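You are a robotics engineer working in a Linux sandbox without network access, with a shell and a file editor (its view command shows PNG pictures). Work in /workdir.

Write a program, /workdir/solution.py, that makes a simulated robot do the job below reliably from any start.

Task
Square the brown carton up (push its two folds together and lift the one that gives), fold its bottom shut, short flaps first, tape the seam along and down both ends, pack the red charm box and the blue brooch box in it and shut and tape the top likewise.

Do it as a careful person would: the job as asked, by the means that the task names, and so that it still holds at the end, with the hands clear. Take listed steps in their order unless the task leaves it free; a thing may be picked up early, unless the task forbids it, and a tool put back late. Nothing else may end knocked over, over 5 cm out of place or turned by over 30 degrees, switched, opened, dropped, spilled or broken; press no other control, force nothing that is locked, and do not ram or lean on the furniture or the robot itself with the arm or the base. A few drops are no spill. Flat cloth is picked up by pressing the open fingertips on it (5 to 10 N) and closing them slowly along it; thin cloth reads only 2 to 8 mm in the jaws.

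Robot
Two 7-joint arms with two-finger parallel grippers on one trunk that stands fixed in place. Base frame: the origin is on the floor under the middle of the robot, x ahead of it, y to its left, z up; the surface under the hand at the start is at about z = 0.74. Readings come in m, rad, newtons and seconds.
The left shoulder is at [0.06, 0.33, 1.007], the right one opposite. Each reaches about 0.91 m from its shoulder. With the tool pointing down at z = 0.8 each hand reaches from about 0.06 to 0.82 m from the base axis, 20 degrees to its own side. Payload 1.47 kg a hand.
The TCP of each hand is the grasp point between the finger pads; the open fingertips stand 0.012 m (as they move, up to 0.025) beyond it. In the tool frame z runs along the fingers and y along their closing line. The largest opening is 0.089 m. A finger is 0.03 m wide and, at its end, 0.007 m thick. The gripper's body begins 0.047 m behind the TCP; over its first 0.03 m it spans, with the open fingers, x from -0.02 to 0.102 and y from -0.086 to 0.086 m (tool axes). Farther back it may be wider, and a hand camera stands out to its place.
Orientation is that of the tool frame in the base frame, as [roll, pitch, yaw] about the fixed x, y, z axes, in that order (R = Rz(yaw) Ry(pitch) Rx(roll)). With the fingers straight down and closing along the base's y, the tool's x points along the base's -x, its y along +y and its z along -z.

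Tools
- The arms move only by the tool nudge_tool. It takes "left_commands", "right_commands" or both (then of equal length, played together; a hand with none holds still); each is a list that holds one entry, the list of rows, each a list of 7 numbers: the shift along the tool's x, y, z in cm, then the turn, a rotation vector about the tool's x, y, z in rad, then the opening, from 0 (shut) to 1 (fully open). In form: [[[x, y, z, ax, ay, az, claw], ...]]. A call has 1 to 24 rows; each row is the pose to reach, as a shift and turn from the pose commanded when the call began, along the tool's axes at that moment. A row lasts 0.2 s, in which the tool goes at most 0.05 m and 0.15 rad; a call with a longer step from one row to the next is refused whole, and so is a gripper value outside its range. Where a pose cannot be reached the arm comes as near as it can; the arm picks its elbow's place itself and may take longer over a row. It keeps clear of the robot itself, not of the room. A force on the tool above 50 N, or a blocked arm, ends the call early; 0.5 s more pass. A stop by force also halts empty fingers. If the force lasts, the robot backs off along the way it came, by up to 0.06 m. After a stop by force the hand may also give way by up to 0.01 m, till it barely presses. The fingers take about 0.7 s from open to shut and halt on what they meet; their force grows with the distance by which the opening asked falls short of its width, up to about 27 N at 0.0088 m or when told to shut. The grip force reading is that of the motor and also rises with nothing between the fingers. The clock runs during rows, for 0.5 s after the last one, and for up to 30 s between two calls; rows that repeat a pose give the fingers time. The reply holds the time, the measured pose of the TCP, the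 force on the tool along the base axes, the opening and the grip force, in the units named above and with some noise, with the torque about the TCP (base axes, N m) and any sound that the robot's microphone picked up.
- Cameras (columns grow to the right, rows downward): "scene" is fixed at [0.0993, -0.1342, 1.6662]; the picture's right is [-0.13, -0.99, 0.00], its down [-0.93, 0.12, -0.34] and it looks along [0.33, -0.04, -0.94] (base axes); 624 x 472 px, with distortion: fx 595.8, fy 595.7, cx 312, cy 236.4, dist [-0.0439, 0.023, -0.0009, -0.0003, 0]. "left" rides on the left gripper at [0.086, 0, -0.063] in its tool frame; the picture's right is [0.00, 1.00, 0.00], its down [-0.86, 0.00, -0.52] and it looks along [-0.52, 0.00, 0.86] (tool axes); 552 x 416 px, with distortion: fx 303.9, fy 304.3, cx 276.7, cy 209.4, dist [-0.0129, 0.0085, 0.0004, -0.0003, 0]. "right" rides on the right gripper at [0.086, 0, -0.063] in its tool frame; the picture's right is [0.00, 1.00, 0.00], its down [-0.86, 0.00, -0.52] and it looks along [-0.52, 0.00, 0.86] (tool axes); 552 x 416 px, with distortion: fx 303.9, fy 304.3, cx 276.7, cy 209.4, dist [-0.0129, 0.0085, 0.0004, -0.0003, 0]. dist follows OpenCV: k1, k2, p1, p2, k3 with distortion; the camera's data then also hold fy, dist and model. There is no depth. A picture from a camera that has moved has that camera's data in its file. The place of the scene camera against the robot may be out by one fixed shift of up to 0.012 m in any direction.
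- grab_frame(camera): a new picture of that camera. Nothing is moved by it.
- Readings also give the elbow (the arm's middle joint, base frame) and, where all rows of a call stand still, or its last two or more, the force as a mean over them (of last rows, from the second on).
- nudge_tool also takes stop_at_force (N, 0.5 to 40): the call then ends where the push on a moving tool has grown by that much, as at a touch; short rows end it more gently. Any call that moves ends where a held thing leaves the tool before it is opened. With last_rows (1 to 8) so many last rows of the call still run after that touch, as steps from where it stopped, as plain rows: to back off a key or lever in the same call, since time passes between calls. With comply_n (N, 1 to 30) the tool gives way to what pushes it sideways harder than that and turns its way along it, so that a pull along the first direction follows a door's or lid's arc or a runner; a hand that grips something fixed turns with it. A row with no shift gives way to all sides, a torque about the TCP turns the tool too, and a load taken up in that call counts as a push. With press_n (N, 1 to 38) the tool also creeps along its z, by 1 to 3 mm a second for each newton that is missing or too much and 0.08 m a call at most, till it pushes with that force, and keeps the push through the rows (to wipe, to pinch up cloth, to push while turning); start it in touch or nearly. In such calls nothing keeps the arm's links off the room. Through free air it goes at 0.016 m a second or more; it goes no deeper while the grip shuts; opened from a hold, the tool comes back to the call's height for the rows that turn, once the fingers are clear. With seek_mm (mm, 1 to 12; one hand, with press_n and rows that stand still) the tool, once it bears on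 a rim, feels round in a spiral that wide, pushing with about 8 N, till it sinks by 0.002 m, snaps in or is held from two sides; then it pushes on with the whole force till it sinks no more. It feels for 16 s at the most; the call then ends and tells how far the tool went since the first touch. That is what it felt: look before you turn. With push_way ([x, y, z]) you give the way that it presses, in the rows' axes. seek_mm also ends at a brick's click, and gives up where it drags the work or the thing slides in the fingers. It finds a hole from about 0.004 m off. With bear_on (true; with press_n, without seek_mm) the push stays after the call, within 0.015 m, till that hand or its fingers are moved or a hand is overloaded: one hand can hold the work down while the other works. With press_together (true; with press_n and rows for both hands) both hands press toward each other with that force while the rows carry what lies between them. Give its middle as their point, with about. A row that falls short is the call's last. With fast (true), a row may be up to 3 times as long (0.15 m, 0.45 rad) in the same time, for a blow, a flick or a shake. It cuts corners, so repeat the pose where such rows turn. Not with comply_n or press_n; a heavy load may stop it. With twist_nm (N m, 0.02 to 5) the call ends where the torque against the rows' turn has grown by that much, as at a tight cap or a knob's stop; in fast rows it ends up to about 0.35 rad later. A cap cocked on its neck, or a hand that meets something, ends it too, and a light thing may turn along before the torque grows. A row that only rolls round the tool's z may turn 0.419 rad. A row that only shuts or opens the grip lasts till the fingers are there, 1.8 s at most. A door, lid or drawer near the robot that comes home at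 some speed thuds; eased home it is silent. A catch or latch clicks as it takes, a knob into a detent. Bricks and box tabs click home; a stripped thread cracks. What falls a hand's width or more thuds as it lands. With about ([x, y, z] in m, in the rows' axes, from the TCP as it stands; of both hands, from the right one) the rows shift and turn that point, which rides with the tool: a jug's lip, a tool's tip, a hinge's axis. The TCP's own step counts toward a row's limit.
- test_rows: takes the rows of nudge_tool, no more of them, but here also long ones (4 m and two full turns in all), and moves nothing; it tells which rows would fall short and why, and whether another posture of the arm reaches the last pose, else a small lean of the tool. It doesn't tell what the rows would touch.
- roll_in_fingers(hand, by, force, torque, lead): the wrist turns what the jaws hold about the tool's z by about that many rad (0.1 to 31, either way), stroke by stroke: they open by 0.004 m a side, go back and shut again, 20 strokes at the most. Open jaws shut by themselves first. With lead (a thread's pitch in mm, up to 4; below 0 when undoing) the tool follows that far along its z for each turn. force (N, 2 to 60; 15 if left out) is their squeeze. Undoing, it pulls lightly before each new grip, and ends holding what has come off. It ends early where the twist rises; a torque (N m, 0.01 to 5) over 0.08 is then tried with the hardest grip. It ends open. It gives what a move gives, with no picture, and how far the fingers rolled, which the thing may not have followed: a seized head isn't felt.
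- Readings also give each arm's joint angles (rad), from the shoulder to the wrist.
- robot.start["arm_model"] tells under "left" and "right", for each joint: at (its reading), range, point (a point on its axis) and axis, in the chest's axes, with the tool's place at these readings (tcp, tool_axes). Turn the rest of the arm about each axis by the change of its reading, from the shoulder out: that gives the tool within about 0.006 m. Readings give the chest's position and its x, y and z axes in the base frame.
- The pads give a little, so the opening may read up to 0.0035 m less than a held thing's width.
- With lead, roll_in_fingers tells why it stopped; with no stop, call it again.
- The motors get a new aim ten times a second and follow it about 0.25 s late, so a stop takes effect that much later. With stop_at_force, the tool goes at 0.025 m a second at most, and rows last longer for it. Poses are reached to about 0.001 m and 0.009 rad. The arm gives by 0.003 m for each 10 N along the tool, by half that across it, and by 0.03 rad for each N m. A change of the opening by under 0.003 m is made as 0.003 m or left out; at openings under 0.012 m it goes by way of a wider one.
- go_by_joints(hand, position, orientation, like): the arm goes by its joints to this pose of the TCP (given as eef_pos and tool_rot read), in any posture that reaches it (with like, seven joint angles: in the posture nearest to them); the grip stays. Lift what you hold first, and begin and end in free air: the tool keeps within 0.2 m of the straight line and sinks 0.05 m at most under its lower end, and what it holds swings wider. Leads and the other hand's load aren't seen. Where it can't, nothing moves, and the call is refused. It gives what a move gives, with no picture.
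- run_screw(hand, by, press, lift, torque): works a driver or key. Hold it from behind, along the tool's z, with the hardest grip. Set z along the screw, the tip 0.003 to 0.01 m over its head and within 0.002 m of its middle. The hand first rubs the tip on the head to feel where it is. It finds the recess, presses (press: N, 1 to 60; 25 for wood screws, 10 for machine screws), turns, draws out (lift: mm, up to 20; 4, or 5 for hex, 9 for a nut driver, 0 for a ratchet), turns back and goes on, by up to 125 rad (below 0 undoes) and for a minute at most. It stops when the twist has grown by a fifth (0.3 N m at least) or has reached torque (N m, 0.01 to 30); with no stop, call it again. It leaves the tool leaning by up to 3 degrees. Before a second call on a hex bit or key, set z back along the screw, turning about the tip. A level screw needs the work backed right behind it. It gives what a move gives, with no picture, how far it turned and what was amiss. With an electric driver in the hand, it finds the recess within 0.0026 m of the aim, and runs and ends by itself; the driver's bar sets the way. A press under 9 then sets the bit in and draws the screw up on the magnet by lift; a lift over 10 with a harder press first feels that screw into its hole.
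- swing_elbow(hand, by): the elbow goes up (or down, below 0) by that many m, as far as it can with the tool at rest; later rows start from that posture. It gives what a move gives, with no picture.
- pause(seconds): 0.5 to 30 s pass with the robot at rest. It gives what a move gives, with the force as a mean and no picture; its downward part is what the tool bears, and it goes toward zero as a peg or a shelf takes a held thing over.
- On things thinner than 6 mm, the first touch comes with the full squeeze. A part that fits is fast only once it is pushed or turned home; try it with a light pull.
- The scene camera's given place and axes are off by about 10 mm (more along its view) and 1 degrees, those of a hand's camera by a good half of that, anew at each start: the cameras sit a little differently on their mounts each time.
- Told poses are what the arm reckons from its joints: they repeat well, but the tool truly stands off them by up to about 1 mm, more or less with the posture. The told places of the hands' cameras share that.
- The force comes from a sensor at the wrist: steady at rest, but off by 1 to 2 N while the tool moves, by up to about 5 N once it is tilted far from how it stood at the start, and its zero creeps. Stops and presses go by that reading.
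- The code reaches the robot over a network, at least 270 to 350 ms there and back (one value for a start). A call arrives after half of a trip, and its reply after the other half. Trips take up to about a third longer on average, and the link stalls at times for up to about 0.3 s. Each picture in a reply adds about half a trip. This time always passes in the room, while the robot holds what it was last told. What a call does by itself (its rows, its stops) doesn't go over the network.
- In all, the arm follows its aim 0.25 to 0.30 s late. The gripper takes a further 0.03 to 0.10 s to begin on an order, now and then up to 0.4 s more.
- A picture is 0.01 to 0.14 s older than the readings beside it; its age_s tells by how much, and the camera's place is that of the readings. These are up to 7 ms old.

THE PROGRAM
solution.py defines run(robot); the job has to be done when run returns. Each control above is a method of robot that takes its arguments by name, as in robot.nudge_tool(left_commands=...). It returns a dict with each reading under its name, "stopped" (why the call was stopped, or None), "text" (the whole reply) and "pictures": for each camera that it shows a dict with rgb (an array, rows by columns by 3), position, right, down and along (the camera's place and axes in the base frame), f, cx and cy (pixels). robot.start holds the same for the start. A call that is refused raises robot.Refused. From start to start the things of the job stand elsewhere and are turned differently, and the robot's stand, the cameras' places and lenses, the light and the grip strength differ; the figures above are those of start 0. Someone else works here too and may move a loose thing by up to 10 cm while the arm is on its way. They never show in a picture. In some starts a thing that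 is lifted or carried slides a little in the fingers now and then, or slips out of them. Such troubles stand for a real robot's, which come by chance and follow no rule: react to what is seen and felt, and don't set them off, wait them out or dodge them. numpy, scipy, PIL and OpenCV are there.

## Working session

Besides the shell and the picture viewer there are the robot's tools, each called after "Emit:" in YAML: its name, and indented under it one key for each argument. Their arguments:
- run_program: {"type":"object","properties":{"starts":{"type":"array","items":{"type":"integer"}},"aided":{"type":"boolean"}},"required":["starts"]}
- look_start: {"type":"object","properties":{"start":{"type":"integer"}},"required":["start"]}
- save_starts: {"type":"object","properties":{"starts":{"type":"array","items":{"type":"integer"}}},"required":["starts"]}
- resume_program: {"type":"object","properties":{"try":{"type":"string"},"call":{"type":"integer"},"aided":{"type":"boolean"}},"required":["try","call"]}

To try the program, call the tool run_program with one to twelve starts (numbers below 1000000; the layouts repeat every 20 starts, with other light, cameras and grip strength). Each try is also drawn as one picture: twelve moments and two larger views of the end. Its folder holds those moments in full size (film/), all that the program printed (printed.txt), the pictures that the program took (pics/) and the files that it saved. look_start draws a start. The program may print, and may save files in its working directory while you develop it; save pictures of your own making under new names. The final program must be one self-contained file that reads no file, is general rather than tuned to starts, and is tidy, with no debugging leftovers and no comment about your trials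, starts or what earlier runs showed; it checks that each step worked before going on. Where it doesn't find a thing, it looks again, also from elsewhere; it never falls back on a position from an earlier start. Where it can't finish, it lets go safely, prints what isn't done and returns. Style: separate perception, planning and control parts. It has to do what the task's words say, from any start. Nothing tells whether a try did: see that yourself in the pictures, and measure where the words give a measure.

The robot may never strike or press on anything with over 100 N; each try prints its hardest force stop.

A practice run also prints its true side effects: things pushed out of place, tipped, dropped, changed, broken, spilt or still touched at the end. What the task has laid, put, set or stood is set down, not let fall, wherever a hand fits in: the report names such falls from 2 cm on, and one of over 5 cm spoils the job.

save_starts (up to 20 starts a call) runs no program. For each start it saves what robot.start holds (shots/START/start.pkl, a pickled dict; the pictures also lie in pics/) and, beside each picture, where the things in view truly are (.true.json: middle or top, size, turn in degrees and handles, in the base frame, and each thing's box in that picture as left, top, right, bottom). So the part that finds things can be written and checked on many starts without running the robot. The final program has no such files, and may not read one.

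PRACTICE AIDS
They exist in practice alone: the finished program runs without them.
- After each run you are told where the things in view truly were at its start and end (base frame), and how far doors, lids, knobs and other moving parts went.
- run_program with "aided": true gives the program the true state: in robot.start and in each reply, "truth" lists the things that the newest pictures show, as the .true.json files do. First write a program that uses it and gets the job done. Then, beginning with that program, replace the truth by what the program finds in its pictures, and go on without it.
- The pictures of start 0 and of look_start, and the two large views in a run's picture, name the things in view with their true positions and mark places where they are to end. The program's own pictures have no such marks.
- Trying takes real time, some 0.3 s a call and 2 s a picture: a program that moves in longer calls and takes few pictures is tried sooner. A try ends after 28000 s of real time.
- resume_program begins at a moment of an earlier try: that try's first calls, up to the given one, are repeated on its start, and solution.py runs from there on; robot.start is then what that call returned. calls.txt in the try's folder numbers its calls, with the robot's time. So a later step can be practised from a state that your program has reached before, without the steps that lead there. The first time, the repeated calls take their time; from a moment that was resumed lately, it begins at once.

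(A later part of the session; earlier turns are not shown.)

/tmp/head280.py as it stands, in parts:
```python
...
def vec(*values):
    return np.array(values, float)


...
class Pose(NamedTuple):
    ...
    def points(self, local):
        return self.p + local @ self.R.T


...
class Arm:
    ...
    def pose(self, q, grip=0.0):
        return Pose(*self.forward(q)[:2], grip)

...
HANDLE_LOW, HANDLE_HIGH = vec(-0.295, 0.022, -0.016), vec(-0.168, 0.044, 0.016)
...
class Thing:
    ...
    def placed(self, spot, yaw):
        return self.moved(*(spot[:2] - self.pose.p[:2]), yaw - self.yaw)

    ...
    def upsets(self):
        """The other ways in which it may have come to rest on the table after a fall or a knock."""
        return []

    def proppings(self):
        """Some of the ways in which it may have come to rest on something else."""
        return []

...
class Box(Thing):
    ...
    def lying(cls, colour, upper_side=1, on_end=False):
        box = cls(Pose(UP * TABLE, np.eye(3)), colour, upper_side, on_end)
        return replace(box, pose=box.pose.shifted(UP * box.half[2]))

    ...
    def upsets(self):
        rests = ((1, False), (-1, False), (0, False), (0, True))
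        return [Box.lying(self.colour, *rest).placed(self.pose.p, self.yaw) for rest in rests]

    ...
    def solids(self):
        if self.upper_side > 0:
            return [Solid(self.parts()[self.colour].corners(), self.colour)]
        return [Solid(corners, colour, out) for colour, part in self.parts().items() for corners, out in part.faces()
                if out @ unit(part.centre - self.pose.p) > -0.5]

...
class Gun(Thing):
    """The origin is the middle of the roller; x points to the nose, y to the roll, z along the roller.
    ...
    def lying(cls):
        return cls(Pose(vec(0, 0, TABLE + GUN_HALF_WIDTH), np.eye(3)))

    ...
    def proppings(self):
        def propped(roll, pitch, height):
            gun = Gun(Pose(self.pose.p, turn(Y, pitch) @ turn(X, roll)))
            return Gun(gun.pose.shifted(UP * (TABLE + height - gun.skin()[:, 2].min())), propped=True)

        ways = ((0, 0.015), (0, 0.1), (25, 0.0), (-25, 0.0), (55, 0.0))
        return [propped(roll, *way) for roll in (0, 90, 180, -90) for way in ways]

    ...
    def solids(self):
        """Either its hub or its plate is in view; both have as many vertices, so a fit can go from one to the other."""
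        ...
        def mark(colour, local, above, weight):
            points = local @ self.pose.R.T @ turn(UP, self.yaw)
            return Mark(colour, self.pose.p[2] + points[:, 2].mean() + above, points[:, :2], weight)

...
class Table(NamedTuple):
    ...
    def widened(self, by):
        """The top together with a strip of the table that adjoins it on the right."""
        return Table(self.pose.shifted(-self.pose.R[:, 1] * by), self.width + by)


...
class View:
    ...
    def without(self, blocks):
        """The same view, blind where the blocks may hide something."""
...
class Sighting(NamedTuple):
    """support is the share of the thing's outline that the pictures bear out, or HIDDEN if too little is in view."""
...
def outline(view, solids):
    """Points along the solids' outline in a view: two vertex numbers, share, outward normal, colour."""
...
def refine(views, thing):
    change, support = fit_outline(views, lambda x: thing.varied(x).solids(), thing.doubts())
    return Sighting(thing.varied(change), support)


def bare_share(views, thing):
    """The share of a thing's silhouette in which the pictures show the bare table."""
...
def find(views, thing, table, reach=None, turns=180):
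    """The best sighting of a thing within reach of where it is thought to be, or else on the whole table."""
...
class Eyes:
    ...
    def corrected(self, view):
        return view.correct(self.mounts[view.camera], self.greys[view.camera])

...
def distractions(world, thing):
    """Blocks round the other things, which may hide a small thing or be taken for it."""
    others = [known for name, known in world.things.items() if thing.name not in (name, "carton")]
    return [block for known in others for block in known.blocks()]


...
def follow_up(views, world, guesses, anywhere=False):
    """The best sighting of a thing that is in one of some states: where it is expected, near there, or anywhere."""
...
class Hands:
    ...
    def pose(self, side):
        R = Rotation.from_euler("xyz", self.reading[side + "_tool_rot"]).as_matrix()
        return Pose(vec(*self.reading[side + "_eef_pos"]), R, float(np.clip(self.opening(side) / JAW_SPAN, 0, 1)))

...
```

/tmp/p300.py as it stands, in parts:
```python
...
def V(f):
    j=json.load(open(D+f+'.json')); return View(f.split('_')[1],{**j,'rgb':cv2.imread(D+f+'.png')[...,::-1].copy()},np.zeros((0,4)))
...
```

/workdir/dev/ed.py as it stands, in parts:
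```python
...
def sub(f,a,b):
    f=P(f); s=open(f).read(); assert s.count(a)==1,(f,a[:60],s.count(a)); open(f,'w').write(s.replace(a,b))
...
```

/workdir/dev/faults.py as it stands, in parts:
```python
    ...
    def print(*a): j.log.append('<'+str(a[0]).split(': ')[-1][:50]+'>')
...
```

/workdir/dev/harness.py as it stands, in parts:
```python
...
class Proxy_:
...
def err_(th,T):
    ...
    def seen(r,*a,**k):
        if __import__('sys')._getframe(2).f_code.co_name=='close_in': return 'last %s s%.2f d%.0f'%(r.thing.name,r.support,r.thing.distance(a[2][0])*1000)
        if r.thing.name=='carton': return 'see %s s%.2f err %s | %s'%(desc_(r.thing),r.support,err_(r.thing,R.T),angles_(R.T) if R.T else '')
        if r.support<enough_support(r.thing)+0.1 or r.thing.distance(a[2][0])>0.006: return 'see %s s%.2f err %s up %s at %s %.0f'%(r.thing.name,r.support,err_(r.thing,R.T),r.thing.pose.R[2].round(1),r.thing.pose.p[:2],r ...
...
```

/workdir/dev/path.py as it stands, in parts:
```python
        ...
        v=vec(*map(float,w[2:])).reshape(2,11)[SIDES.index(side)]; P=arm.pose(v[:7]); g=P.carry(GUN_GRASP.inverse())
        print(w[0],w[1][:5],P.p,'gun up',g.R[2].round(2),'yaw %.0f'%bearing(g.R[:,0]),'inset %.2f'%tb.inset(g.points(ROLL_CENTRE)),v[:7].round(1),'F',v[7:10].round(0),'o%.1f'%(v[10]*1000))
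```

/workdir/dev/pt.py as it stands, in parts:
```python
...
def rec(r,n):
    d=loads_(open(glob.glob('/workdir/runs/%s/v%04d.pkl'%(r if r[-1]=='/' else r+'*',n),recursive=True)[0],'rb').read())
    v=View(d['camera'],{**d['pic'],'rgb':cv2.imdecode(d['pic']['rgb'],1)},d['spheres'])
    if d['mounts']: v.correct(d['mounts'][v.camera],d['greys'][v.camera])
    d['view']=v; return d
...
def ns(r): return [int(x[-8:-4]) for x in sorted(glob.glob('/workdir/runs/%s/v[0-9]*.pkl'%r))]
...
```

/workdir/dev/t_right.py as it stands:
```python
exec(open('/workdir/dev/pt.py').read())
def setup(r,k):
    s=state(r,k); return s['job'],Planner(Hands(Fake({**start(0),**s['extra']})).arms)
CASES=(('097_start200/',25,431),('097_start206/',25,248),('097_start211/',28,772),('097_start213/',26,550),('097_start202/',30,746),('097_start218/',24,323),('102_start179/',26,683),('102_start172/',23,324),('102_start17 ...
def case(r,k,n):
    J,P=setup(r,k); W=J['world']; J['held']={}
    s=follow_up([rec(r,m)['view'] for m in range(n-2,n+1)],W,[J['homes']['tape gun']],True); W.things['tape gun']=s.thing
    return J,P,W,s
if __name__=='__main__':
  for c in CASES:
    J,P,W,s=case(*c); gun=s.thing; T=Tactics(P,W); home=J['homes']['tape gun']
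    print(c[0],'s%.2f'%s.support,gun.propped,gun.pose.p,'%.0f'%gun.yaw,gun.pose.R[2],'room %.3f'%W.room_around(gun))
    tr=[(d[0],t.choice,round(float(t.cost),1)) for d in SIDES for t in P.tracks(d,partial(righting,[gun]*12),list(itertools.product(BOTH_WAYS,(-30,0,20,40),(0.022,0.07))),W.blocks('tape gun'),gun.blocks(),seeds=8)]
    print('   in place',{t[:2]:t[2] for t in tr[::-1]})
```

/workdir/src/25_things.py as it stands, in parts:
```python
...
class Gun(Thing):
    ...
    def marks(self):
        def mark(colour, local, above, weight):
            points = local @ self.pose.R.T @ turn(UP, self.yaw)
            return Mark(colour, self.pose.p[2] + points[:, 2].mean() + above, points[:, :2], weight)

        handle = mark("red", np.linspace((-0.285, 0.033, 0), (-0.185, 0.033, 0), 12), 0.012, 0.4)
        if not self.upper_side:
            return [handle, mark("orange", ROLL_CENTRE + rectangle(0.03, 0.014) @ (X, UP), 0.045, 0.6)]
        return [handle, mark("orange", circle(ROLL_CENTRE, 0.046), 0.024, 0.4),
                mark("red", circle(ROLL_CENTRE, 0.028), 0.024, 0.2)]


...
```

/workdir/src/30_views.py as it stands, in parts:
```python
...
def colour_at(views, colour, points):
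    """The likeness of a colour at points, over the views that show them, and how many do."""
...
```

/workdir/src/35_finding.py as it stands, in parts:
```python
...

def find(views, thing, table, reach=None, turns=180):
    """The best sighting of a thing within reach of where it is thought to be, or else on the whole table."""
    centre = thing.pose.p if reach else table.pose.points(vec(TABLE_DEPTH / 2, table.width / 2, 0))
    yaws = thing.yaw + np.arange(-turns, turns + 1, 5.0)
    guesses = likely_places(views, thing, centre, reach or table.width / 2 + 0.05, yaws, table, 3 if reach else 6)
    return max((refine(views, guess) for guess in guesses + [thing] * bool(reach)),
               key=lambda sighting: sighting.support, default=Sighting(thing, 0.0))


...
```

```bash
cd /workdir && cat src/75_mover.py; cat dev/mk.py; cat dev/ed.py; sed -n 1,75p src/30_views.py
```

```text
class Mover:
    """Brings the arms through free air to where their work begins."""

    def __init__(self, hands, planner):
        self.hands, self.planner = hands, planner
        self.blocks = lambda: UNSEEN_ROOM
        self.middle = vec(0.5, -0.1, TABLE)
        self.cares = {side: () for side in SIDES}
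        self.standing_by, self.lifted = {}, {}

    def routes(self, goals, order):
        hulls, routes = {side: self.hands.hull(side) for side in SIDES}, {}
        for side in order:
            (q, grip), load = goals[side], self.hands.load[side]
            hand = np.r_[hand_spheres(min(grip, self.hands.pose(side).grip)), load]
            routes[side] = self.planner.route(side, self.hands.joints(side), q, hand, self.blocks(),
                                              hulls[other(side)], self.cares[side])
            if routes[side] is None:
                return None
            hulls[side] = self.hands.arms[side].hull(q, np.r_[hand_spheres(grip), load])
        return routes

    def reach(self, goals):
        """Go to postures and openings, given by side; tells whether there was a way."""
        routes = next(filter(None, (self.routes(goals, order) for order in itertools.permutations(goals))), {})
        for side, route in routes.items():
            grip = goals[side][1]
            self.hands.grip(side, min(grip, self.hands.aim[side].grip))
            for q in route:
                stop = self.hands.hop(side, q, LOADED_STRIDE if len(self.hands.load[side]) else STRIDE)
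                if stop:
                    raise Setback(f"the {side} arm did not get through: {stop}")
            self.hands.grip(side, grip)
        return bool(routes)

    def point_camera(self, side, eye, target, rolls=range(-180, 180, 30)):
        """Bring a hand's camera to a viewpoint; tells whether there was a way."""
        load, needs = self.hands.load[side], self.cares[side][:1]
        grip = self.hands.aim[side].grip if len(load) else 1.0
        poses = [camera_pose(eye, target, roll, grip) for roll in rolls]
        choices = [(pose,) for pose in poses if all(need(pose.p, pose.R) > 0 for need in needs)]
        tracks = choices and self.planner.tracks(side, lambda pose: {"hover": [pose]}, choices, self.blocks(),
                                                 load=load, near=self.hands.joints(side), seeds=8)
        return any(self.reach({side: (track.q[0], grip)}) for track in tracks[:4])

    def stands_by(self, side):
        postures = [known[side] for known in (self.standing_by, self.lifted) if side in known]
        return any(norm(self.hands.joints(side) - q) < 0.05 for q in postures)

    def retire(self, side, further=0.0):
        """Bring an arm out of the way, to where its camera overlooks the table.

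        A load, which may slip, waits low over the place where it was lifted.
        """
        if side in self.lifted and not further and self.reach({side: (self.lifted[side], self.hands.aim[side].grip)}):
            self.lifted[side] = self.hands.joints(side)
            return
        out = self.hands.arms[side].mirror
        for y, z in ((0.42, 1.22), (0.46, 1.3), (0.36, 1.36)):
            if self.point_camera(side, vec(0.36, self.middle[1] + out * (y + further), z), self.middle + UP * 0.08):
                self.standing_by[side] = self.hands.joints(side)
                return

    def stand_by(self, *sides):
        """Each arm gets two tries, for the other may be in its way at first."""
        for side in 2 * (sides or SIDES):
            if not self.stands_by(side):
                self.retire(side)
        if not all(map(self.stands_by, sides or SIDES)):
            raise Setback("an arm found no way out")

    def give_way(self, side, track):
        """An arm that stands by goes further off if the other's work comes near it."""
        for further in (0.1, 0.2):
            if self.stands_by(side) and sphere_gap(track.centres, track.radii, *self.hands.hull(side)).min() < 0.04:
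                self.retire(side, further)

    def begin(self, plan, thing):
        """Bring the hands of a plan to their first poses."""
        paths = plan.paths(thing)
        for side, track in plan.tracks.items():
            if other(side) not in paths:
                self.give_way(other(side), track)
        goals = {side: (track.q[0], paths[side]["hover"][0].grip) for side, track in plan.tracks.items()}
        if not self.reach(goals):
            raise Setback("there is no way to where the work begins")


# usage: mk.py [from=run:k] [end=k] [verb=a,b] [exp=file] [retry=1]
import sys,glob,base64,zlib,pickletools
a=dict(x.split('=') for x in sys.argv[1:]); st=''
src=''.join(open(f).read() for f in sorted(glob.glob('/workdir/src/[1-8]*.py')))+open('/workdir/dev/harness.py').read()
if 'from' in a:
    g={'__name__':'__main__'}; exec(src,g); st=[]
    for f in a['from'].split(','):
        r,k=f.split(':'); d=sorted(glob.glob('/workdir/runs/%s*'%r))[0]; b=open(glob.glob(d+'/**/state_%02d.pkl'%int(k),recursive=True)[0],'rb').read()
        if int(k)>20: S=g['loads_'](b); S['rec']=1; S['k']=int([l for l in open(d+'/log.txt').read().split('saved '+k)[0].split('\n') if l[:1]=='['][-1][1:].split(']')[0]); b=g['dumps_'](S)
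        st.append(base64.b64encode(zlib.compress(b)).decode())
        print('resume',d.split('/')[-1],'call',g['loads_'](b)['n'])
src+='STATE_=%r\nEND_=%s\nVERB_=%r\nRETRY_=%s\n'%(st,a.get('end',99),a['verb'].split(',') if 'verb' in a else [],a.get('retry',0))
if 'exp' in a: src+=open(a['exp']).read()
open('/workdir/solution.py','w').write(src); compile(src,'s','exec')
import glob,os
def P(f):
    return '/workdir/'+f if os.path.exists('/workdir/'+f) else glob.glob('/workdir/src/%s*'%f)[0]
def sub(f,a,b):
    f=P(f); s=open(f).read(); assert s.count(a)==1,(f,a[:60],s.count(a)); open(f,'w').write(s.replace(a,b))
def between(f,a,b,new):
    f=P(f); s=open(f).read(); i=s.index(a); j=s.index(b,i+1) if b else len(s); open(f,'w').write(s[:i]+new+s[j:])
# ======================================================================================
# Perception: pictures and cameras
# ======================================================================================

# Hue, its leeway, and the strengths of tint at which likeness rises and falls, all against the table's grey.
COLOURS = {"grey": (0, 360, (-1, -0.5, 0.07, 0.13)), "tan": (57, 11, (0.24, 0.33, 0.60, 0.75)),
           "orange": (63, 11, (0.55, 0.70, 3, 4)), "red": (3, 16, (0.35, 0.55, 3, 4)),
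           "blue": (-120, 22, (0.14, 0.24, 3, 4)), "cream": (62, 20, (0.04, 0.08, 0.24, 0.32))}
OVEREXPOSED = 235


class View:
    """A picture with the camera that took it and the robot's hull at that moment."""

    def __init__(self, camera, picture, spheres):
        self.camera = camera
        self.rgb = np.asarray(picture["rgb"], np.uint8)
        self.focal = vec(picture["f"], picture.get("fy", picture["f"]))
        self.middle = vec(picture["cx"], picture["cy"])
        self.dist = np.array(picture.get("dist", np.zeros(5)), float)
        axes = np.column_stack([picture["right"], picture["down"], picture["along"]])
        self.told = Pose(vec(*picture["position"]), Rotation.from_matrix(axes).as_matrix())
        self.pose = self.told
        self.clear = self.clear_of(spheres)
        self.soft = cv2.GaussianBlur(self.rgb.astype(np.float32), (0, 0), 0.7) + 6
        self.shade = np.log(self.soft)
        self.tint = -np.diff(self.shade, axis=2)
        self.grey = np.zeros(2, np.float32)
        self.maps = {}

    def correct(self, mount, grey):
        """Apply what is known of the camera: its true place on its mount and its tint of the table."""
        self.pose, self.grey, self.maps = self.told.carry(mount), np.float32(grey), {}
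        return self

    def likeness(self, colour):
        """From 0 to 1, how well each pixel has that colour."""
        if colour not in self.maps:
            hue, spread, strengths = COLOURS[colour]
            x, y = np.moveaxis(self.tint - self.grey, 2, 0)
            off = np.abs(wrap(np.degrees(np.arctan2(y, x)) - hue))
            like = np.interp(np.hypot(x, y), strengths, (0, 1, 1, 0)) * np.clip(2 - off / spread, 0, 1)
            if colour == "cream":
                like = np.maximum(like, self.soft.min(2) > OVEREXPOSED)
            self.maps[colour] = like.astype(np.float32)
        return self.maps[colour]

    def rays(self, pixels):
        """Directions in the camera's own axes."""
        K = np.array([[self.focal[0], 0, self.middle[0]], [0, self.focal[1], self.middle[1]], [0, 0, 1]])
        flat = cv2.undistortPoints(np.asarray(pixels, float).reshape(-1, 1, 2), K, self.dist)[:, 0]
        return unit(np.c_[flat, np.ones(len(flat))])

    def project(self, points):
        local = (points - self.pose.p) @ self.pose.R
        xy = local[..., :2] / np.maximum(local[..., 2:], 1e-3)
        k1, k2, p1, p2, _ = self.dist
        x, y = np.clip(xy[..., 0], -2, 2), np.clip(xy[..., 1], -2, 2)
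        r = x * x + y * y
        radial = 1 + k1 * r + k2 * r * r
        bent = np.stack([x * radial + 2 * p1 * x * y + p2 * (r + 2 * x * x),
                         y * radial + 2 * p2 * x * y + p1 * (r + 2 * y * y)], -1)
        return bent * self.focal + self.middle

    def clear_of(self, spheres):
        """1 where the robot cannot be in the picture, else 0."""
        height, width = self.rgb.shape[:2]
        grid = np.stack(np.meshgrid(np.arange(1.5, width, 4), np.arange(1.5, height, 4)), -1)
        centres = (spheres[:, :3] - self.told.p) @ self.told.R
        radii, reach = spheres[:, 3] * 1.1 + 0.008, norm(centres)
        seen = (reach > radii + 0.012) & (centres[:, 2] > 0)
        hidden = self.rays(grid) @ unit(centres[seen]).T > np.sqrt(1 - (radii[seen] / reach[seen]) ** 2)
        clear = 1 - hidden.any(1).reshape(grid.shape[:2]).astype(np.float32)
        return cv2.resize(clear, (width, height), interpolation=cv2.INTER_NEAREST)
```

```bash
cd /workdir && sed -n 75,110p src/30_views.py; sed -n 1,141p src/25_things.py; cat dev/wl.py; python3 - <<'E'
import cv2,numpy as np
D='/workdir/runs/121_start300/pics/'
im=[cv2.resize(cv2.imread(D+f+'.png'),(552,416)) for f in('658_scene','659_left','660_right')]
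cv2.imwrite('/workdir/view/s300b.png',np.hstack(im))
E
```

```text
    def without(self, blocks):
        """The same view, blind where the blocks may hide something."""
        view = copy(self)
        view.clear = self.clear.copy()
        for block in blocks:
            corners = block._replace(half=block.half + 0.004).corners()
            points = np.concatenate([corners + (corner - corners) * t for corner in corners for t in (0, 0.25, 0.5)])
            points = points[(points - self.pose.p) @ self.pose.R[:, 2] > 0.005]
            if len(points) > 2:
                cv2.fillConvexPoly(view.clear, cv2.convexHull(np.int32(self.project(points))), 0.0)
        return view

    @staticmethod
    def sample(image, pixels):
        """Values of a map between its pixels; 0 outside of it."""
        flat = pixels.reshape(-1, 2).astype(np.float32)
        padded = np.resize(flat, (len(flat) // 1024 + 1, 1024, 2))
        values = cv2.remap(image, padded, None, cv2.INTER_LINEAR, borderMode=cv2.BORDER_CONSTANT)
        return values.reshape(-1, *image.shape[2:])[:len(flat)].reshape(pixels.shape[:-1] + image.shape[2:])


def matched_rays(views):
    """Pairs of rays that meet in a feature: both views' numbers and the directions in their own axes."""
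    sift, found, pairs = cv2.SIFT_create(1500, contrastThreshold=0.02, enable_precise_upscale=True), [], []
    for view in views:
        keys, marks = sift.detectAndCompute(cv2.cvtColor(view.rgb, cv2.COLOR_RGB2GRAY), view.clear.astype(np.uint8))
        enough = len(keys) > 10
        found.append(enough and (view.rays([k.pt for k in keys]), np.sqrt(marks / marks.sum(1, keepdims=True))))
    for i, j in itertools.combinations([k for k, f in enumerate(found) if f], 2):
        (rays_i, marks_i), (rays_j, marks_j) = found[i], found[j]
        base = views[j].told.p - views[i].told.p
        if norm(base) < 0.05:
            continue
        planes = unit(np.cross(base, rays_i @ views[i].told.R.T))
        unlike = np.sqrt(np.maximum(2 - 2 * marks_i @ marks_j.T, 0))
# ======================================================================================
# Models of the things
# ======================================================================================

TABLE = 0.74
BOARD = 0.0035
HALF_LENGTH, HALF_WIDTH = 0.105, 0.075
LONG_HINGE, SHORT_HINGE, FLAP = 0.0504, 0.0464, 0.0766
BOTTOM, TOP = -1, 1
FLAT_SKEW = 2.0
ROLLER, ROLL_CENTRE, ROLL_RADIUS, GUN_HALF_WIDTH = 0.012, vec(-0.105, 0.058, 0.0), 0.055, 0.029
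HANDLE_LOW, HANDLE_HIGH = vec(-0.295, 0.022, -0.016), vec(-0.168, 0.044, 0.016)
BOX_SIZES = {"red": vec(0.120, 0.052, 0.030), "blue": vec(0.085, 0.055, 0.034)}
LEAFLET_SIZE = vec(0.195, 0.42, 0.265)
TABLE_DEPTH = 0.62


class Solid(NamedTuple):
    """A convex body of one colour; one with none only hides the others. With a normal, it is a one-sided face."""
    vertices: np.ndarray
    colour: str = ""
    normal: np.ndarray = None

    def shows_to(self, eye):
        return self.normal is None or self.normal @ unit(eye - self.vertices.mean(0)) > 0.08


class Mark(NamedTuple):
    """Level points about a thing's middle that show a colour or, with a negative weight, do not."""
    colour: str
    z: float
    points: np.ndarray
    weight: float


def rectangle(half_x, half_y, count=6):
    t = np.linspace(-1, 1, count, endpoint=False)
    side = np.c_[t, np.ones(count)]
    return np.r_[side, -side, side[:, ::-1] * (1, -1), side[:, ::-1] * (-1, 1)] * (half_x, half_y)


def circle(centre, radius, count=24):
    angles = np.arange(count) * 360 / count
    return centre + radius * np.c_[cos(angles), sin(angles), np.zeros(count)]


@dataclass(frozen=True)
class Thing:
    """Something that lies on the table."""
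    pose: Pose

    @property
    def yaw(self):
        return bearing(self.pose.R[:, 0])

    def moved(self, dx, dy, by):
        return replace(self, pose=Pose(self.pose.p + vec(dx, dy, 0), turn(UP, by) @ self.pose.R))

    def placed(self, spot, yaw):
        return self.moved(*(spot[:2] - self.pose.p[:2]), yaw - self.yaw)

    def varied(self, x):
        """The thing with the changes that a fit may make; doubts() gives their likely sizes."""
        return self.moved(*x[:3])

    def doubts(self):
        return vec(0.02, 0.02, 8.0)

    def upsets(self):
        """The other ways in which it may have come to rest on the table after a fall or a knock."""
        return []

    def proppings(self):
        """Some of the ways in which it may have come to rest on something else."""
        return []

    def distance(self, other, arm=0.15):
        """How far apart two places of the thing are, with a turn counted at an arm."""
        return norm(self.pose.p[:2] - other.pose.p[:2]) + arm * np.radians(abs(wrap(self.yaw - other.yaw)))


@dataclass(frozen=True)
class Box(Thing):
    """x runs along its length or, while it stands on an end, along its width.

    Its deep lid has the colour, its base is cream. upper_side is 1 with the lid up, -1 down and 0 toward y.
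    """
    colour: str = "red"
    upper_side: int = 1
    on_end: bool = False

    @classmethod
    def lying(cls, colour, upper_side=1, on_end=False):
        box = cls(Pose(UP * TABLE, np.eye(3)), colour, upper_side, on_end)
        return replace(box, pose=box.pose.shifted(UP * box.half[2]))

    @property
    def name(self):
        return self.colour + " box"

    @property
    def half(self):
        return BOX_SIZES[self.colour][[0, 1, 2] if self.upper_side else [1, 2, 0] if self.on_end else [0, 2, 1]] / 2

    def upsets(self):
        rests = ((1, False), (-1, False), (0, False), (0, True))
        return [Box.lying(self.colour, *rest).placed(self.pose.p, self.yaw) for rest in rests]

    def distance(self, other, arm=0.15):
        return super().distance(other, min(arm, 2 * self.half[0]))

    def blocks(self):
        return [Block(self.pose.p, self.pose.R, self.half)]

    def skin(self):
        return self.pose.points((CUBE[:, None] + CUBE).reshape(-1, 3) / 2 * self.half)

    def parts(self):
        """By colour, the lid and, unless it is underneath, the base."""
        lidward = self.half * (UP * self.upper_side if self.upper_side else Y)
        shifts = {self.colour: 0.4 * lidward, **({"cream": -0.6 * lidward} if self.upper_side < 1 else {})}
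        return {colour: Block(self.pose.points(by), self.pose.R, self.half - abs(by)) for colour, by in shifts.items()}

    def solids(self):
        if self.upper_side > 0:
            return [Solid(self.parts()[self.colour].corners(), self.colour)]
        return [Solid(corners, colour, out) for colour, part in self.parts().items() for corners, out in part.faces()
                if out @ unit(part.centre - self.pose.p) > -0.5]

    def marks(self):
        marks = []
        for colour, (centre, _, half) in self.parts().items():
            middle, covered = self.pose.inverse().points(centre)[:2], self.upper_side < 0 and colour == self.colour
            z, inset = (centre[2], 0.0) if covered else (centre[2] + half[2], 0.006)
            inner, outer = (0.4, -0.4) if colour == "cream" else (1.0 + covered, -0.5)
            marks += [Mark(colour, z, middle + rectangle(*half[:2] - inset), inner),
                      Mark(colour, z, middle + rectangle(*half[:2] + 0.012), outer)]
        return marks


@dataclass(frozen=True)
exec(open('/workdir/dev/ld.py').read())
WS=pickle.load(open('/workdir/dev/worlds.pkl','rb'))
H=Hands(Fake(start(0))); P=Planner(H.arms)
def world(s):
    (tp,_,w),lf,th=WS[s]; W=World(Table(Pose(*tp),w),[Block(*b) for b in lf])
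    for t in (Carton.flat(),Box.lying('red'),Box.lying('blue'),Gun.lying()): W.things[t.name]=t.placed(*th[t.name])
    return W,Tactics(P,W)
def standing(end):
    return Carton(Pose(np.zeros(3),frame(UP*end,X))).settled()
def why(side,skill,choice,blocks,work=(),load=NO_LOAD,seeds=12):
    arm=P.arms[side]; path=skill(*choice); st=[k for k,v in path.items() for _ in v]; path=sum(path.values(),[])
    p=np.array([x.p for x in path]); R=np.array([x.R for x in path]); hand=np.array([np.r_[hand_spheres(x.grip),load] for x in path])
    body=len(hand[0])-len(load)-FINGER_SPHERES; tool=p[:,None]+hand[...,:3]@R.swapaxes(-1,-2); gaps=block_gaps(tool,hand[0,:,3],blocks)
    gaps[...,:body]=np.minimum(gaps[...,:body],tool[...,:body,2]-hand[0,:body,3]-TABLE)-0.003
    s=norm(p-0.22*R[...,2]-arm.shoulder); k=np.unravel_index(gaps.argmin(),gaps.shape)
    o='%s %s room %.3f@%s/%d stretch %.2f-%.2f'%(side,choice if len(str(choice))<40 else '',gaps.min(),st[k[0]],k[1],s.min(),s.max())
    q=arm.seeds(p[:1],R[:1],seeds)[0]; Q=np.zeros((len(q),0,7))
    for t in range(len(p)):
        q,m=arm.solve(p[t],R[t],q,8 if t==0 else 4,0.1*(t==0)*(np.arange(len(q))%2)[:,None]); g=(m<0.001)&(arm.leeway(q)>0.12)
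        if not g.any(): return print(o,'IK lost at',t,st[t],m.min().round(4),q[m.argmin()].round(2))
        q,Q=q[g],np.concatenate([Q,q[:,None]],1)[g]
    c,r=arm.hull(Q,hand); L=slice(Arm.TRUNK,len(Arm.LINKS))
    print(o,'n',len(Q),'link',np.minimum(block_gaps(c[...,L,:],r[L],[*blocks,*work]),c[...,L,2]-r[L]-TABLE).min((1,2)).max().round(3),'self',self_gap(c,r).min(1).max().round(3))
def pairwhy(skill,vl,vr,blocks,work=()):
    a=P.tracks('left',skill,[vl],blocks,work); b=P.tracks('right',skill,[vr],blocks,work)
    if not a: why('left',skill,vl,blocks,work)
    if not b: why('right',skill,vr,blocks,work)
    if a and b:
        x,y=max(itertools.product(a,b),key=lambda t:t[0].gap(t[1])-0.001*(t[0].cost+t[1].cost)); G=sphere_gap(x.centres,x.radii,y.centres,y.radii); t=G.argmin(); g=norm(x.centres[t][:,None]-y.centres[t])-x.radii[:,None]-y.radii
        print('cost %.2f %.2f gap %.3f at %d %s spheres'%(x.cost,y.cost,G[t],t,x.stages[t]),np.array(np.unravel_index(g.argmin(),g.shape))-16,'q',x.q.min(0).round(1),x.q.max(0).round(1),y.q.min(0).round(1),y.q.max(0).round(1))
def top(W,*extra,label=''):
    S=300; im=np.full((250,370,3),255,np.uint8)
    def px(p): return np.int32(np.c_[(0.45-p[:,1])*S,(0.92-p[:,0])*S])
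    def poly(p,c): cv2.polylines(im,[cv2.convexHull(px(p))],True,c,1,cv2.LINE_AA)
    poly(W.table.pose.points(np.array([(0,0,0),(0,W.table.width,0),(TABLE_DEPTH,0,0),(TABLE_DEPTH,W.table.width,0.)])),(120,120,120))
    for b in W.fixtures[:4]: poly(b.corners(),(0,0,0))
    for n,t in W.things.items():
        for b in t.blocks(): poly(b.corners(),{'carton':(150,100,0),'red box':(255,0,0),'blue box':(0,0,255),'tape gun':(255,120,0)}[n])
    for t in extra: poly(t.blocks()[0].corners(),(0,170,0))
    cv2.putText(im,str(label),(4,16),0,0.55,(0,0,0),1); return im
```

View /workdir/view/s300b.png

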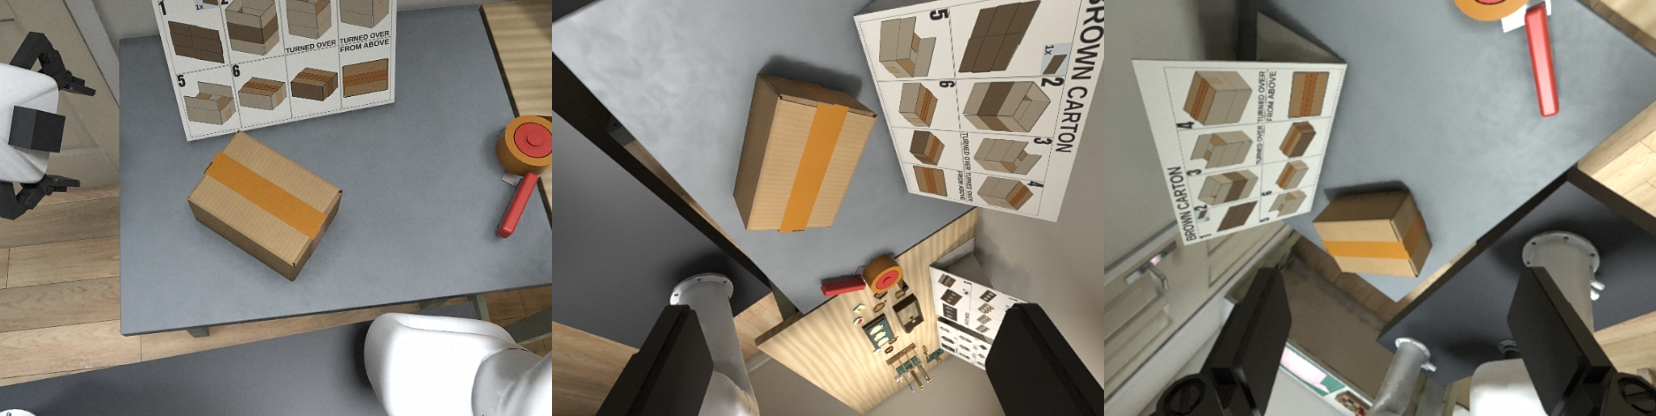

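```bash
cd /workdir && cat > /tmp/q300.py <<'E'
s=open('/tmp/p300.py').read(); exec(s[:s.index('g=home')])
vs=[E.corrected(V(f)) for f in ('658_scene','659_left','660_right')]
vs=[v.without(distractions(W,home)) for v in vs]
def show(t,s): print(t,'sup %.2f bare %.3f'%(s.support,bare_share(vs,s.thing)),s.thing.roll_centre,'yaw %.0f'%s.thing.yaw,s.thing.upper_side,s.thing.propped,[len(outline(v,s.thing.solids())[0]) for v in vs])
show('refine',refine(vs,home))
area=W.table.widened(0.15)
show('near',find(vs,home,area,0.13,60))
for g in [home]+home.upsets(): show('any',find(vs,g,area))
for g in home.proppings(): show('prop',find(vs,g,area))
show('all',follow_up(vs,W,[home],True))
E
python3 /tmp/q300.py
```

```text
['023_left', '028_left', '035_left', '040_left', '046_right', '054_right', '059_right', '064_right', '067_scene', '068_left', '069_right']
table [ 0.166 -0.641  0.   ] [ 0.998 -0.061] 0.7850000000000008 home [ 0.387 -0.548  0.769] 1.6548587220556166
refine sup 0.09 bare 0.763 [ 0.429 -0.557  0.769] yaw -5 1 False [97, 68, 107]
near sup 0.82 bare 0.000 [ 0.424 -0.65   0.769] yaw 56 1 False [47, 54, 13]
any sup 0.85 bare 0.000 [ 0.425 -0.65   0.769] yaw -41 1 False [78, 66, 57]
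any sup 0.85 bare 0.000 [ 0.425 -0.65   0.769] yaw -41 1 False [78, 66, 57]
any sup 0.46 bare 0.198 [ 0.424 -0.66   0.765] yaw -26 -1 False [48, 44, 33]
any sup 0.15 bare 0.323 [ 0.43  -0.087  0.798] yaw -128 0 False [55, 52, 29]
any sup 0.10 bare 0.306 [ 0.411 -0.11   0.795] yaw -137 0 False [73, 76, 33]
prop sup 0.89 bare 0.000 [ 0.425 -0.65   0.769] yaw -41 1 True [78, 65, 57]
prop sup 0.24 bare 0.491 [ 0.384 -0.606  0.847] yaw -45 1 True [83, 68, 126]
prop sup 0.89 bare 0.000 [ 0.424 -0.65   0.769] yaw -42 1 True [78, 64, 58]
prop sup 0.15 bare 0.762 [ 0.402 -0.52   0.84 ] yaw 79 1 True [82, 45, 102]
prop sup 0.11 bare 0.159 [ 0.323 -0.161  0.828] yaw 77 1 True [95, 85, 3]
prop sup 0.17 bare 0.363 [ 0.433 -0.095  0.807] yaw -131 0 True [70, 57, 31]
prop sup 0.18 bare 0.219 [ 0.326 -0.168  0.909] yaw -135 0 True [96, 103, 7]
prop sup 0.18 bare 0.411 [ 0.417 -0.1    0.849] yaw -122 0 True [85, 84, 23]
prop sup 0.16 bare 0.265 [ 0.413 -0.098  0.847] yaw -132 0 True [65, 70, 10]
prop sup 0.09 bare 0.171 [ 0.346 -0.125  0.866] yaw 80 0 True [94, 94, 2]
prop sup 0.59 bare 0.319 [ 0.425 -0.65   0.771] yaw -26 -1 True [49, 45, 34]
prop sup 0.18 bare 0.666 [ 0.35  -0.63   0.863] yaw -41 -1 True [47, 46, 55]
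prop sup 0.46 bare 0.313 [ 0.422 -0.651  0.773] yaw -25 -1 True [51, 44, 39]
prop sup 0.16 bare 0.764 [ 0.402 -0.538  0.83 ] yaw 116 -1 True [40, 26, 33]
prop sup 0.12 bare 0.170 [ 0.323 -0.156  0.829] yaw 114 -1 True [89, 88, 0]
prop sup 0.20 bare 0.005 [ 0.441 -0.098  0.8  ] yaw 47 0 True [87, 55, 25]
prop sup 0.19 bare 0.231 [ 0.374 -0.12   0.905] yaw 47 0 True [104, 100, 9]
prop sup 0.19 bare 0.025 [ 0.366 -0.184  0.786] yaw -126 0 True [89, 78, 42]
prop sup 0.17 bare 0.279 [ 0.363 -0.182  0.792] yaw 54 0 True [92, 71, 59]
prop sup 0.12 bare 0.157 [ 0.337 -0.165  0.826] yaw 74 0 True [94, 88, 19]
all sup 0.82 bare 0.000 [ 0.424 -0.65   0.769] yaw 56 1 False [47, 54, 13]
```

```bash
cd /workdir && grep -n "def colour_at" -A10 src/30_views.py; cat dev/t_surveys.py; ls dev; cat > /tmp/e1.py <<'E'
exec(open('/workdir/dev/ed.py').read())
sub('25','''HANDLE_LOW, HANDLE_HIGH = vec(-0.295, 0.022, -0.016), vec(-0.168, 0.044, 0.016)
''','''HANDLE_LOW, HANDLE_HIGH = vec(-0.295, 0.022, -0.016), vec(-0.168, 0.044, 0.016)
HANDLE_AXIS = np.linspace((-0.285, 0.033, 0), (-0.185, 0.033, 0), 12)
''')
sub('25','''mark("red", np.linspace((-0.285, 0.033, 0), (-0.185, 0.033, 0), 12), 0.012, 0.4)''','''mark("red", HANDLE_AXIS, 0.012, 0.4)''')
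sub('35','''def find(views, thing, table, reach=None, turns=180):''','''def shows_its_turn(views, thing):
    """The gun's roll is round, so only its handle tells how it is turned."""
    if not isinstance(thing, Gun):
        return True
    return any(colour_at([view], "red", thing.pose.points(HANDLE_AXIS))[0].mean() > 0.25 for view in views)


def find(views, thing, table, reach=None, turns=180):''')
sub('35','''    return max((refine(views, guess) for guess in guesses + [thing] * bool(reach)),
               key=lambda sighting: sighting.support, default=Sighting(thing, 0.0))
''','''    sightings = [seen for seen in (refine(views, guess) for guess in guesses) if shows_its_turn(views, seen.thing)]
    sightings.append(refine(views, thing) if reach else Sighting(thing, 0.0))
    return max(sightings, key=lambda sighting: sighting.support)
''')
E
python3 /tmp/e1.py && python3 /tmp/q300.py | grep -v "^prop" && python3 /tmp/p300.py | tail -7
```

```text
165:def colour_at(views, colour, points):
166-    """The likeness of a colour at points, over the views that show them, and how many do."""
167-    total, count = 0, 0
168-    for view in views:
169-        pixels = view.project(points)
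170-        seen = view.sample(view.clear, pixels)
171-        total, count = total + seen * view.sample(view.likeness(colour), pixels), count + seen
172-    return total / np.maximum(count, 1), count
173-
174-
# first_world on every recorded survey; unaided runs borrow the hulls of a harness run of the same layout
exec(open('/workdir/dev/pt.py').read())
part=int(sys.argv[1])
def pic(f):
    d=json.load(open(f[:-4]+'.json')); d['rgb']=cv2.imread(f)[...,::-1]; return d
R=sorted(x.split('/')[-1] for x in glob.glob('/workdir/runs/*_start*') if int(x.split('/')[-1][:3])>=47)
num=lambda r:int(r.split('start')[1])
def first(r):
    F=[f for f in sorted(glob.glob('/workdir/runs/%s/pics/*.png'%r)) if '000_' not in f]
    k=next((i for i,f in enumerate(F) if 'scene' in f),0)
    return F[:k+3] if k>=6 and int(F[0].split('/')[-1][:3])<40 else []
H={}
for r in R:
    N=ns(r)
    if N and N[0]<30:
        H.setdefault(num(r)%20,[]).extend({k:v for k,v in loads_(open('/workdir/runs/%s/v%04d.pkl'%(r,n),'rb').read()).items() if k in('camera','pic','spheres','T')} for n in N[:11])
done=set()
for r in reversed(R):
    s=num(r); F=first(r)
    if s in done or not F or s%2!=part or s%20 not in H: continue
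    done.add(s); V=[]; off=0
    for f in F:
        p=pic(f); cam=f.split('_')[-1][:-4]
        dist=lambda d:norm(vec(*d['pic']['position'])-p['position'])+0.1*norm(vec(*d['pic']['right'])-p['right'])
        d=min((d for d in reversed(H[s%20]) if d['camera']==cam),key=dist); off=max(off,dist(d)*(cam!='scene')); V.append(View(cam,p,d['spheres']))
    T={}
    for d in H[s%20]: T.update(d['T'])
    Eyes(None).calibrate(V); sup=[]; f0=find
    def find(*a,**k): x=f0(*a,**k); sup.append(x.support); return x
    try: W=first_world(V); e=[err_(t,T) for t in W.things.values()]
    except Setback as x: e=[str(x)]
    find=f0
    mx=lambda x:max(abs(int(v)) for v in x.split('/')[0].split(',')) if '/' in x else -1
    print('%d:%s e%d%s'%(s,'/'.join('%.0f'%(x*100) for x in sup),max(map(mx,e)),' hull?'*int(off>0.02)),*(e if max(map(mx,e))>6 or len(e)<4 else []),end=' | ',flush=True)
am.py
bk.py
cam.py
dry.py
e1.py
e10.py
e11.py
e12.py
e13.py
e14.py
e15.py
e16.py
e17.py
e18.py
e19.py
e2.py
e20.py
e21.py
e22.py
e23.py
e24.py
e25.py
e3.py
e4.py
e5.py
e6.py
e7.py
e8.py
e9.py
ed.py
endsheet.py
faults.py
harness.py
kin.py
ld.py
lib0.py
loads.py
mk.py
mkends.py
noisy.py
path.py
pk.py
proof.py
pt.py
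qq.py
sc.py
sheet.py
sq.py
survey_job.py
t_cases.py
t_find.py
t_flat.py
t_hand.py
t_held.py
t_held2.py
t_inside.py
t_plan.py
t_prof.py
t_right.py
t_surveys.py
t_table.py
t_table2.py
t_tilt.py
t_unhid.py
t_upset.py
t_upset2.py
tops.pkl
unroll.py
vv.py
wl.py
worlds.pkl
['023_left', '028_left', '035_left', '040_left', '046_right', '054_right', '059_right', '064_right', '067_scene', '068_left', '069_right']
table [ 0.166 -0.641  0.   ] [ 0.998 -0.061] 0.7850000000000008 home [ 0.387 -0.548  0.769] 1.6548587220556166
refine sup 0.09 bare 0.763 [ 0.429 -0.557  0.769] yaw -5 1 False [97, 68, 107]
near sup 0.09 bare 0.763 [ 0.429 -0.557  0.769] yaw -5 1 False [97, 68, 107]
any sup 0.85 bare 0.000 [ 0.425 -0.65   0.769] yaw -41 1 False [78, 66, 57]
any sup 0.85 bare 0.000 [ 0.425 -0.65   0.769] yaw -41 1 False [78, 66, 57]
any sup 0.46 bare 0.198 [ 0.424 -0.66   0.765] yaw -26 -1 False [48, 44, 33]
any sup 0.00 bare 0.521 [ 0.419 -0.598  0.798] yaw 2 0 False [96, 72, 82]
any sup 0.00 bare 0.537 [ 0.452 -0.597  0.795] yaw 2 0 False [96, 72, 93]
all sup 0.85 bare 0.000 [ 0.425 -0.65   0.769] yaw -41 1 False [78, 66, 57]
table [ 0.166 -0.641  0.   ] [ 0.998 -0.061] 0.7850000000000008 home [ 0.387 -0.548  0.769] 1.6548587220556166
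658_scene 0.8507462686567164 [ 0.392 -0.632  0.769] -41.13276239118705 1 False
666_scene 0.8190954773869347 [ 0.392 -0.632  0.769] -41.448467990856194 1 False
709_scene 0.8241206030150754 [ 0.392 -0.632  0.769] -41.488844726188795 1 False
take 1.614148533230394 inset 0.006594880194813135 room -0.030588702987955796
right () room 0.036@near/8 stretch 0.24-0.27 n 35 link 0.117 self 0.082
right (array([ 0.569, -0.595,  0.769]), -23.345141277944386)
```

```bash
cd /workdir && cat dev/ld.py; head -c 1800 dev/t_cases.py; echo; echo ----; head -c 1500 dev/t_tilt.py; nproc; (python3 dev/t_surveys.py 0 > /tmp/sv0.txt 2>&1 &) ; (python3 dev/t_surveys.py 1 > /tmp/sv1.txt 2>&1 &)
```

```text
import sys,pickle,time,glob,json,os
exec(''.join(open(f).read() for f in sorted(glob.glob('/workdir/src/[1-8]*.py'))))
np.set_printoptions(precision=3,suppress=True,linewidth=200)
SURV=sorted(glob.glob('/workdir/runs/03[012]_start*/survey.pkl'),key=lambda f:int(f.split('start')[1].split('/')[0]))
def start(s): return pickle.load(open('/workdir/shots/%d/start.pkl'%s,'rb'))
def shot_truth(s):
    T={}
    for f in glob.glob('/workdir/shots/%d/pics/*.true.json'%s):
        d=json.load(open(f)); T.update({t['name']:t for t in (d['things'] if isinstance(d,dict) else d)})
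    return T
def survey(f,cal=True):
    s=int(f.split('start')[1].split('/')[0]); data,T=pickle.load(open(f,'rb')); T={**shot_truth(s),**T}
    views=[View(*d) for d in data]
    if cal:
        c=f[:-4]+'_cal.pkl'
        if not os.path.exists(c): pickle.dump({k:tuple(v) for k,v in calibrate(views).items()},open(c,'wb'))
        fx={k:Pose(*v) for k,v in pickle.load(open(c,'rb')).items()}
        for c in fx:
            own=[v for v in views if v.camera==c]
            for v in own: v.correct(fx[c],(0,0))
            g=table_tint(own)
            for v in own: v.correct(fx[c],g)
    return s,views,T
def show(ims,cols=3,scale=1,name='a'):
    w=max(i.shape[1] for i in ims); h=max(i.shape[0] for i in ims); ims=[np.pad(i,((0,h-i.shape[0]),(0,w-i.shape[1]),(0,0))) for i in ims]
    ims+=[ims[0]*0]*(-len(ims)%cols); o=np.vstack([np.hstack(ims[k:k+cols]) for k in range(0,len(ims),cols)])
    cv2.imwrite('/workdir/view/%s.png'%name,cv2.resize(o[:,:,::-1],None,fx=scale,fy=scale,interpolation=cv2.INTER_AREA))
class Fake:
    def __init__(s,st): s.start=st
import os,sys; os.environ['F']=''
exec(open('/workdir/dev/pt.py').read()); __name__='x'
exec(open('/workdir/dev/t_right.py').read().split('\n',1)[1].split("if __name__")[0])
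C=[(c[0],case(*c)) for c in CASES if c[0][9:12] in sys.argv[1:]]
exec(open('/workdir/dev/dry.py').read().split("if __name__")[0].replace("exec(open('/workdir/dev/wl.py').read())",""))
pr=print
for r,(J,P,W,s) in C:
    j=Dry(Kin(int(r[9:12]))); j.log=[]; j.done=set(); vars(j).update({a:b for a,b in J.items() if a in vars(j)}); j.lost={}; j.adopt(W); j.mover.blocks=lambda:ROBOT_STAND; j.mover.stand_by(); j.adopt(W); t0=time.time()
    def print(*a): j.log.append('<'+str(a[0]).split(': ')[-1][:50]+'>')
    ok=j.attempt('x',j.put_gun_back); print=pr; print(r,ok,'%.0fs'%(time.time()-t0),*j.log,flush=True)

----
exec(open('/workdir/dev/pt.py').read())
@dataclass(frozen=True)
class PG(Gun):
    def varied(self,x):
        R=from_rotvec(x[3:]); c=self.pose.points(ROLL_CENTRE)
        return replace(self,pose=Pose(c+x[:3]+R@(self.pose.p-c),R@self.pose.R))
    def doubts(self): return vec(.02,.02,.02,.2,.2,.2)
def props(gun):
    out=[]
    for roll in (0,90,180,-90):
        for pitch,z in ((0,0.015),(25,0),(-25,0),(55,0),(0,0.1)):
            g=PG(Pose(gun.pose.p,turn(UP,gun.yaw)@turn(Y,pitch)@turn(X,roll)))
            out.append(replace(g,pose=g.pose.shifted(UP*(TABLE+z-g.skin()[:,2].min()))))
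    return out
if __name__=='__main__':
  ims=[]
  for r,n in (('097_start200/',431),('097_start206/',248),('097_start211/',772),('097_start213/',550),('097_start202/',746),('097_start218/',263)):
    D=[rec(r,k) for k in range(n-2,n+1)]; W=D[0]['world']; g=Gun.lying(); views=[d['view'].without(distractions(W,g)) for d in D]; T={k:v for m in ns(r) if n-90<m<=n for k,v in rec(r,m)['T'].items()}
    t=time.time(); flat=max((find(views,u,W.table) for u in g.upsets()),key=lambda s:s.support); t1=time.time()
    S=sorted((find(views,u,W.table) for u in props(g)),key=lambda s:4*bare_share(views,s.thing)-s.support)
    print(r,'flat %.2f'%flat.support,'%.0f s %.0f s'%(t1-t,time.time()-t1))
    for s in S[:3]: print('   %.2f %.2f'%(s.support,bare_share(views,s.thing)),err_(s.thing,T),s.thing.pose.R[2])
    ims+=[draw(v,S[0].thing) for v in views]
  show(ims[:12],3,0.8)
2
```

```bash
cd /workdir && cat dev/pt.py | head -40; cat > /tmp/t_turn.py <<'E'
exec(open('/workdir/dev/pt.py').read())
new=shows_its_turn
for r,n in (('097_start200/',431),('097_start206/',248),('097_start211/',772),('097_start213/',550),('097_start202/',746),('097_start218/',263)):
    D=[rec(r,k) for k in range(n-2,n+1)]; W=D[0]['world']; g=Gun.lying().placed(vec(0.5,-0.5),0); views=[d['view'] for d in D]; T={k:v for m in ns(r) if n-90<m<=n for k,v in rec(r,m)['T'].items()}
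    o=[]
    for shows_its_turn in (lambda v,t:True,new):
        s=follow_up(views,W,[g],True); o.append('%.2f %s up%d prop%d'%(s.support,err_(s.thing,T),s.thing.upper_side,s.thing.propped))
    print(r,*o,sep=' | ',flush=True)
E
python3 /tmp/t_turn.py; cat /tmp/sv0.txt /tmp/sv1.txt
```

```text
exec(open('/workdir/dev/ld.py').read()); exec(open('/workdir/dev/harness.py').read().split('def run(robot)')[0])
def state(r,k): return loads_(open(glob.glob('/workdir/runs/%s/state_%02d.pkl'%(r if r[-1]=='/' else r+'*',k),recursive=True)[0],'rb').read())
def rec(r,n):
    d=loads_(open(glob.glob('/workdir/runs/%s/v%04d.pkl'%(r if r[-1]=='/' else r+'*',n),recursive=True)[0],'rb').read())
    v=View(d['camera'],{**d['pic'],'rgb':cv2.imdecode(d['pic']['rgb'],1)},d['spheres'])
    if d['mounts']: v.correct(d['mounts'][v.camera],d['greys'][v.camera])
    d['view']=v; return d
def draw(v,*things,col=(0,255,0)):
    im=v.rgb.copy()
    for th in things:
        S=th.solids(); V=np.concatenate([s.vertices for s in S]); a,b,sh,n,c=outline(v,S)
        for p in v.project(V[a]*(1-sh)+V[b]*sh): cv2.circle(im,(int(p[0]+.5),int(p[1]+.5)),1,col,-1)
    return im
def ns(r): return [int(x[-8:-4]) for x in sorted(glob.glob('/workdir/runs/%s/v[0-9]*.pkl'%r))]
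def lines(r,*keys): return [(int(l.split('#')[1].split()[0]),l.strip()) for l in open('/workdir/runs/'+r+'/log.txt') if '#' in l and all(k in l for k in keys)]
def runs(p): return [x.split('/')[-1]+'/' for x in sorted(glob.glob('/workdir/runs/%s*'%p))]
097_start200/ | 0.88 1,-0,3/-0.0 up1 prop1 | 0.88 1,-0,3/-0.0 up1 prop1
097_start206/ | 0.68 1,0,-4/-0.4 up0 prop1 | 0.68 1,0,-4/-0.4 up0 prop1
097_start211/ | 0.81 147,89,41/-74.0 up1 prop1 | 0.61 167,97,16/-108.6 up1 prop1
097_start213/ | 0.50 3,-1,-0/-3.2 up0 prop0 | 0.50 3,-1,-0/-3.2 up0 prop0
097_start202/ | 0.80 7,6,-2/-1.7 up-1 prop0 | 0.80 7,6,-2/-1.7 up-1 prop0
097_start218/ | 0.87 187,161,-4/103.9 up-1 prop0 | 0.87 187,161,-4/103.9 up-1 prop0
302:99/90/100/96 e2 | 300:99/81/100/91 e2 | 292:95/89/99/91 e1 | 288:98/88/99/96 e2 | 286:99/91/100/98 e2 | 284:98/96/99/90 e2 | 290:98/96/99/95 e2 | 282:98/94/100/92 e2 | 280:97/91/100/95 e1 | 299:95/88/97/90 e2 | 295:96/92/100/94 e3 | 291:97/93/94/92 e2 | 287:98/96/100/95 e2 | 285:99/92/99/94 e3 | 283:97/96/100/92 e1 | 293:97/92/100/97 e2 | 289:92/84/95/87 e1 | 281:100/94/100/98 e2 | 
```

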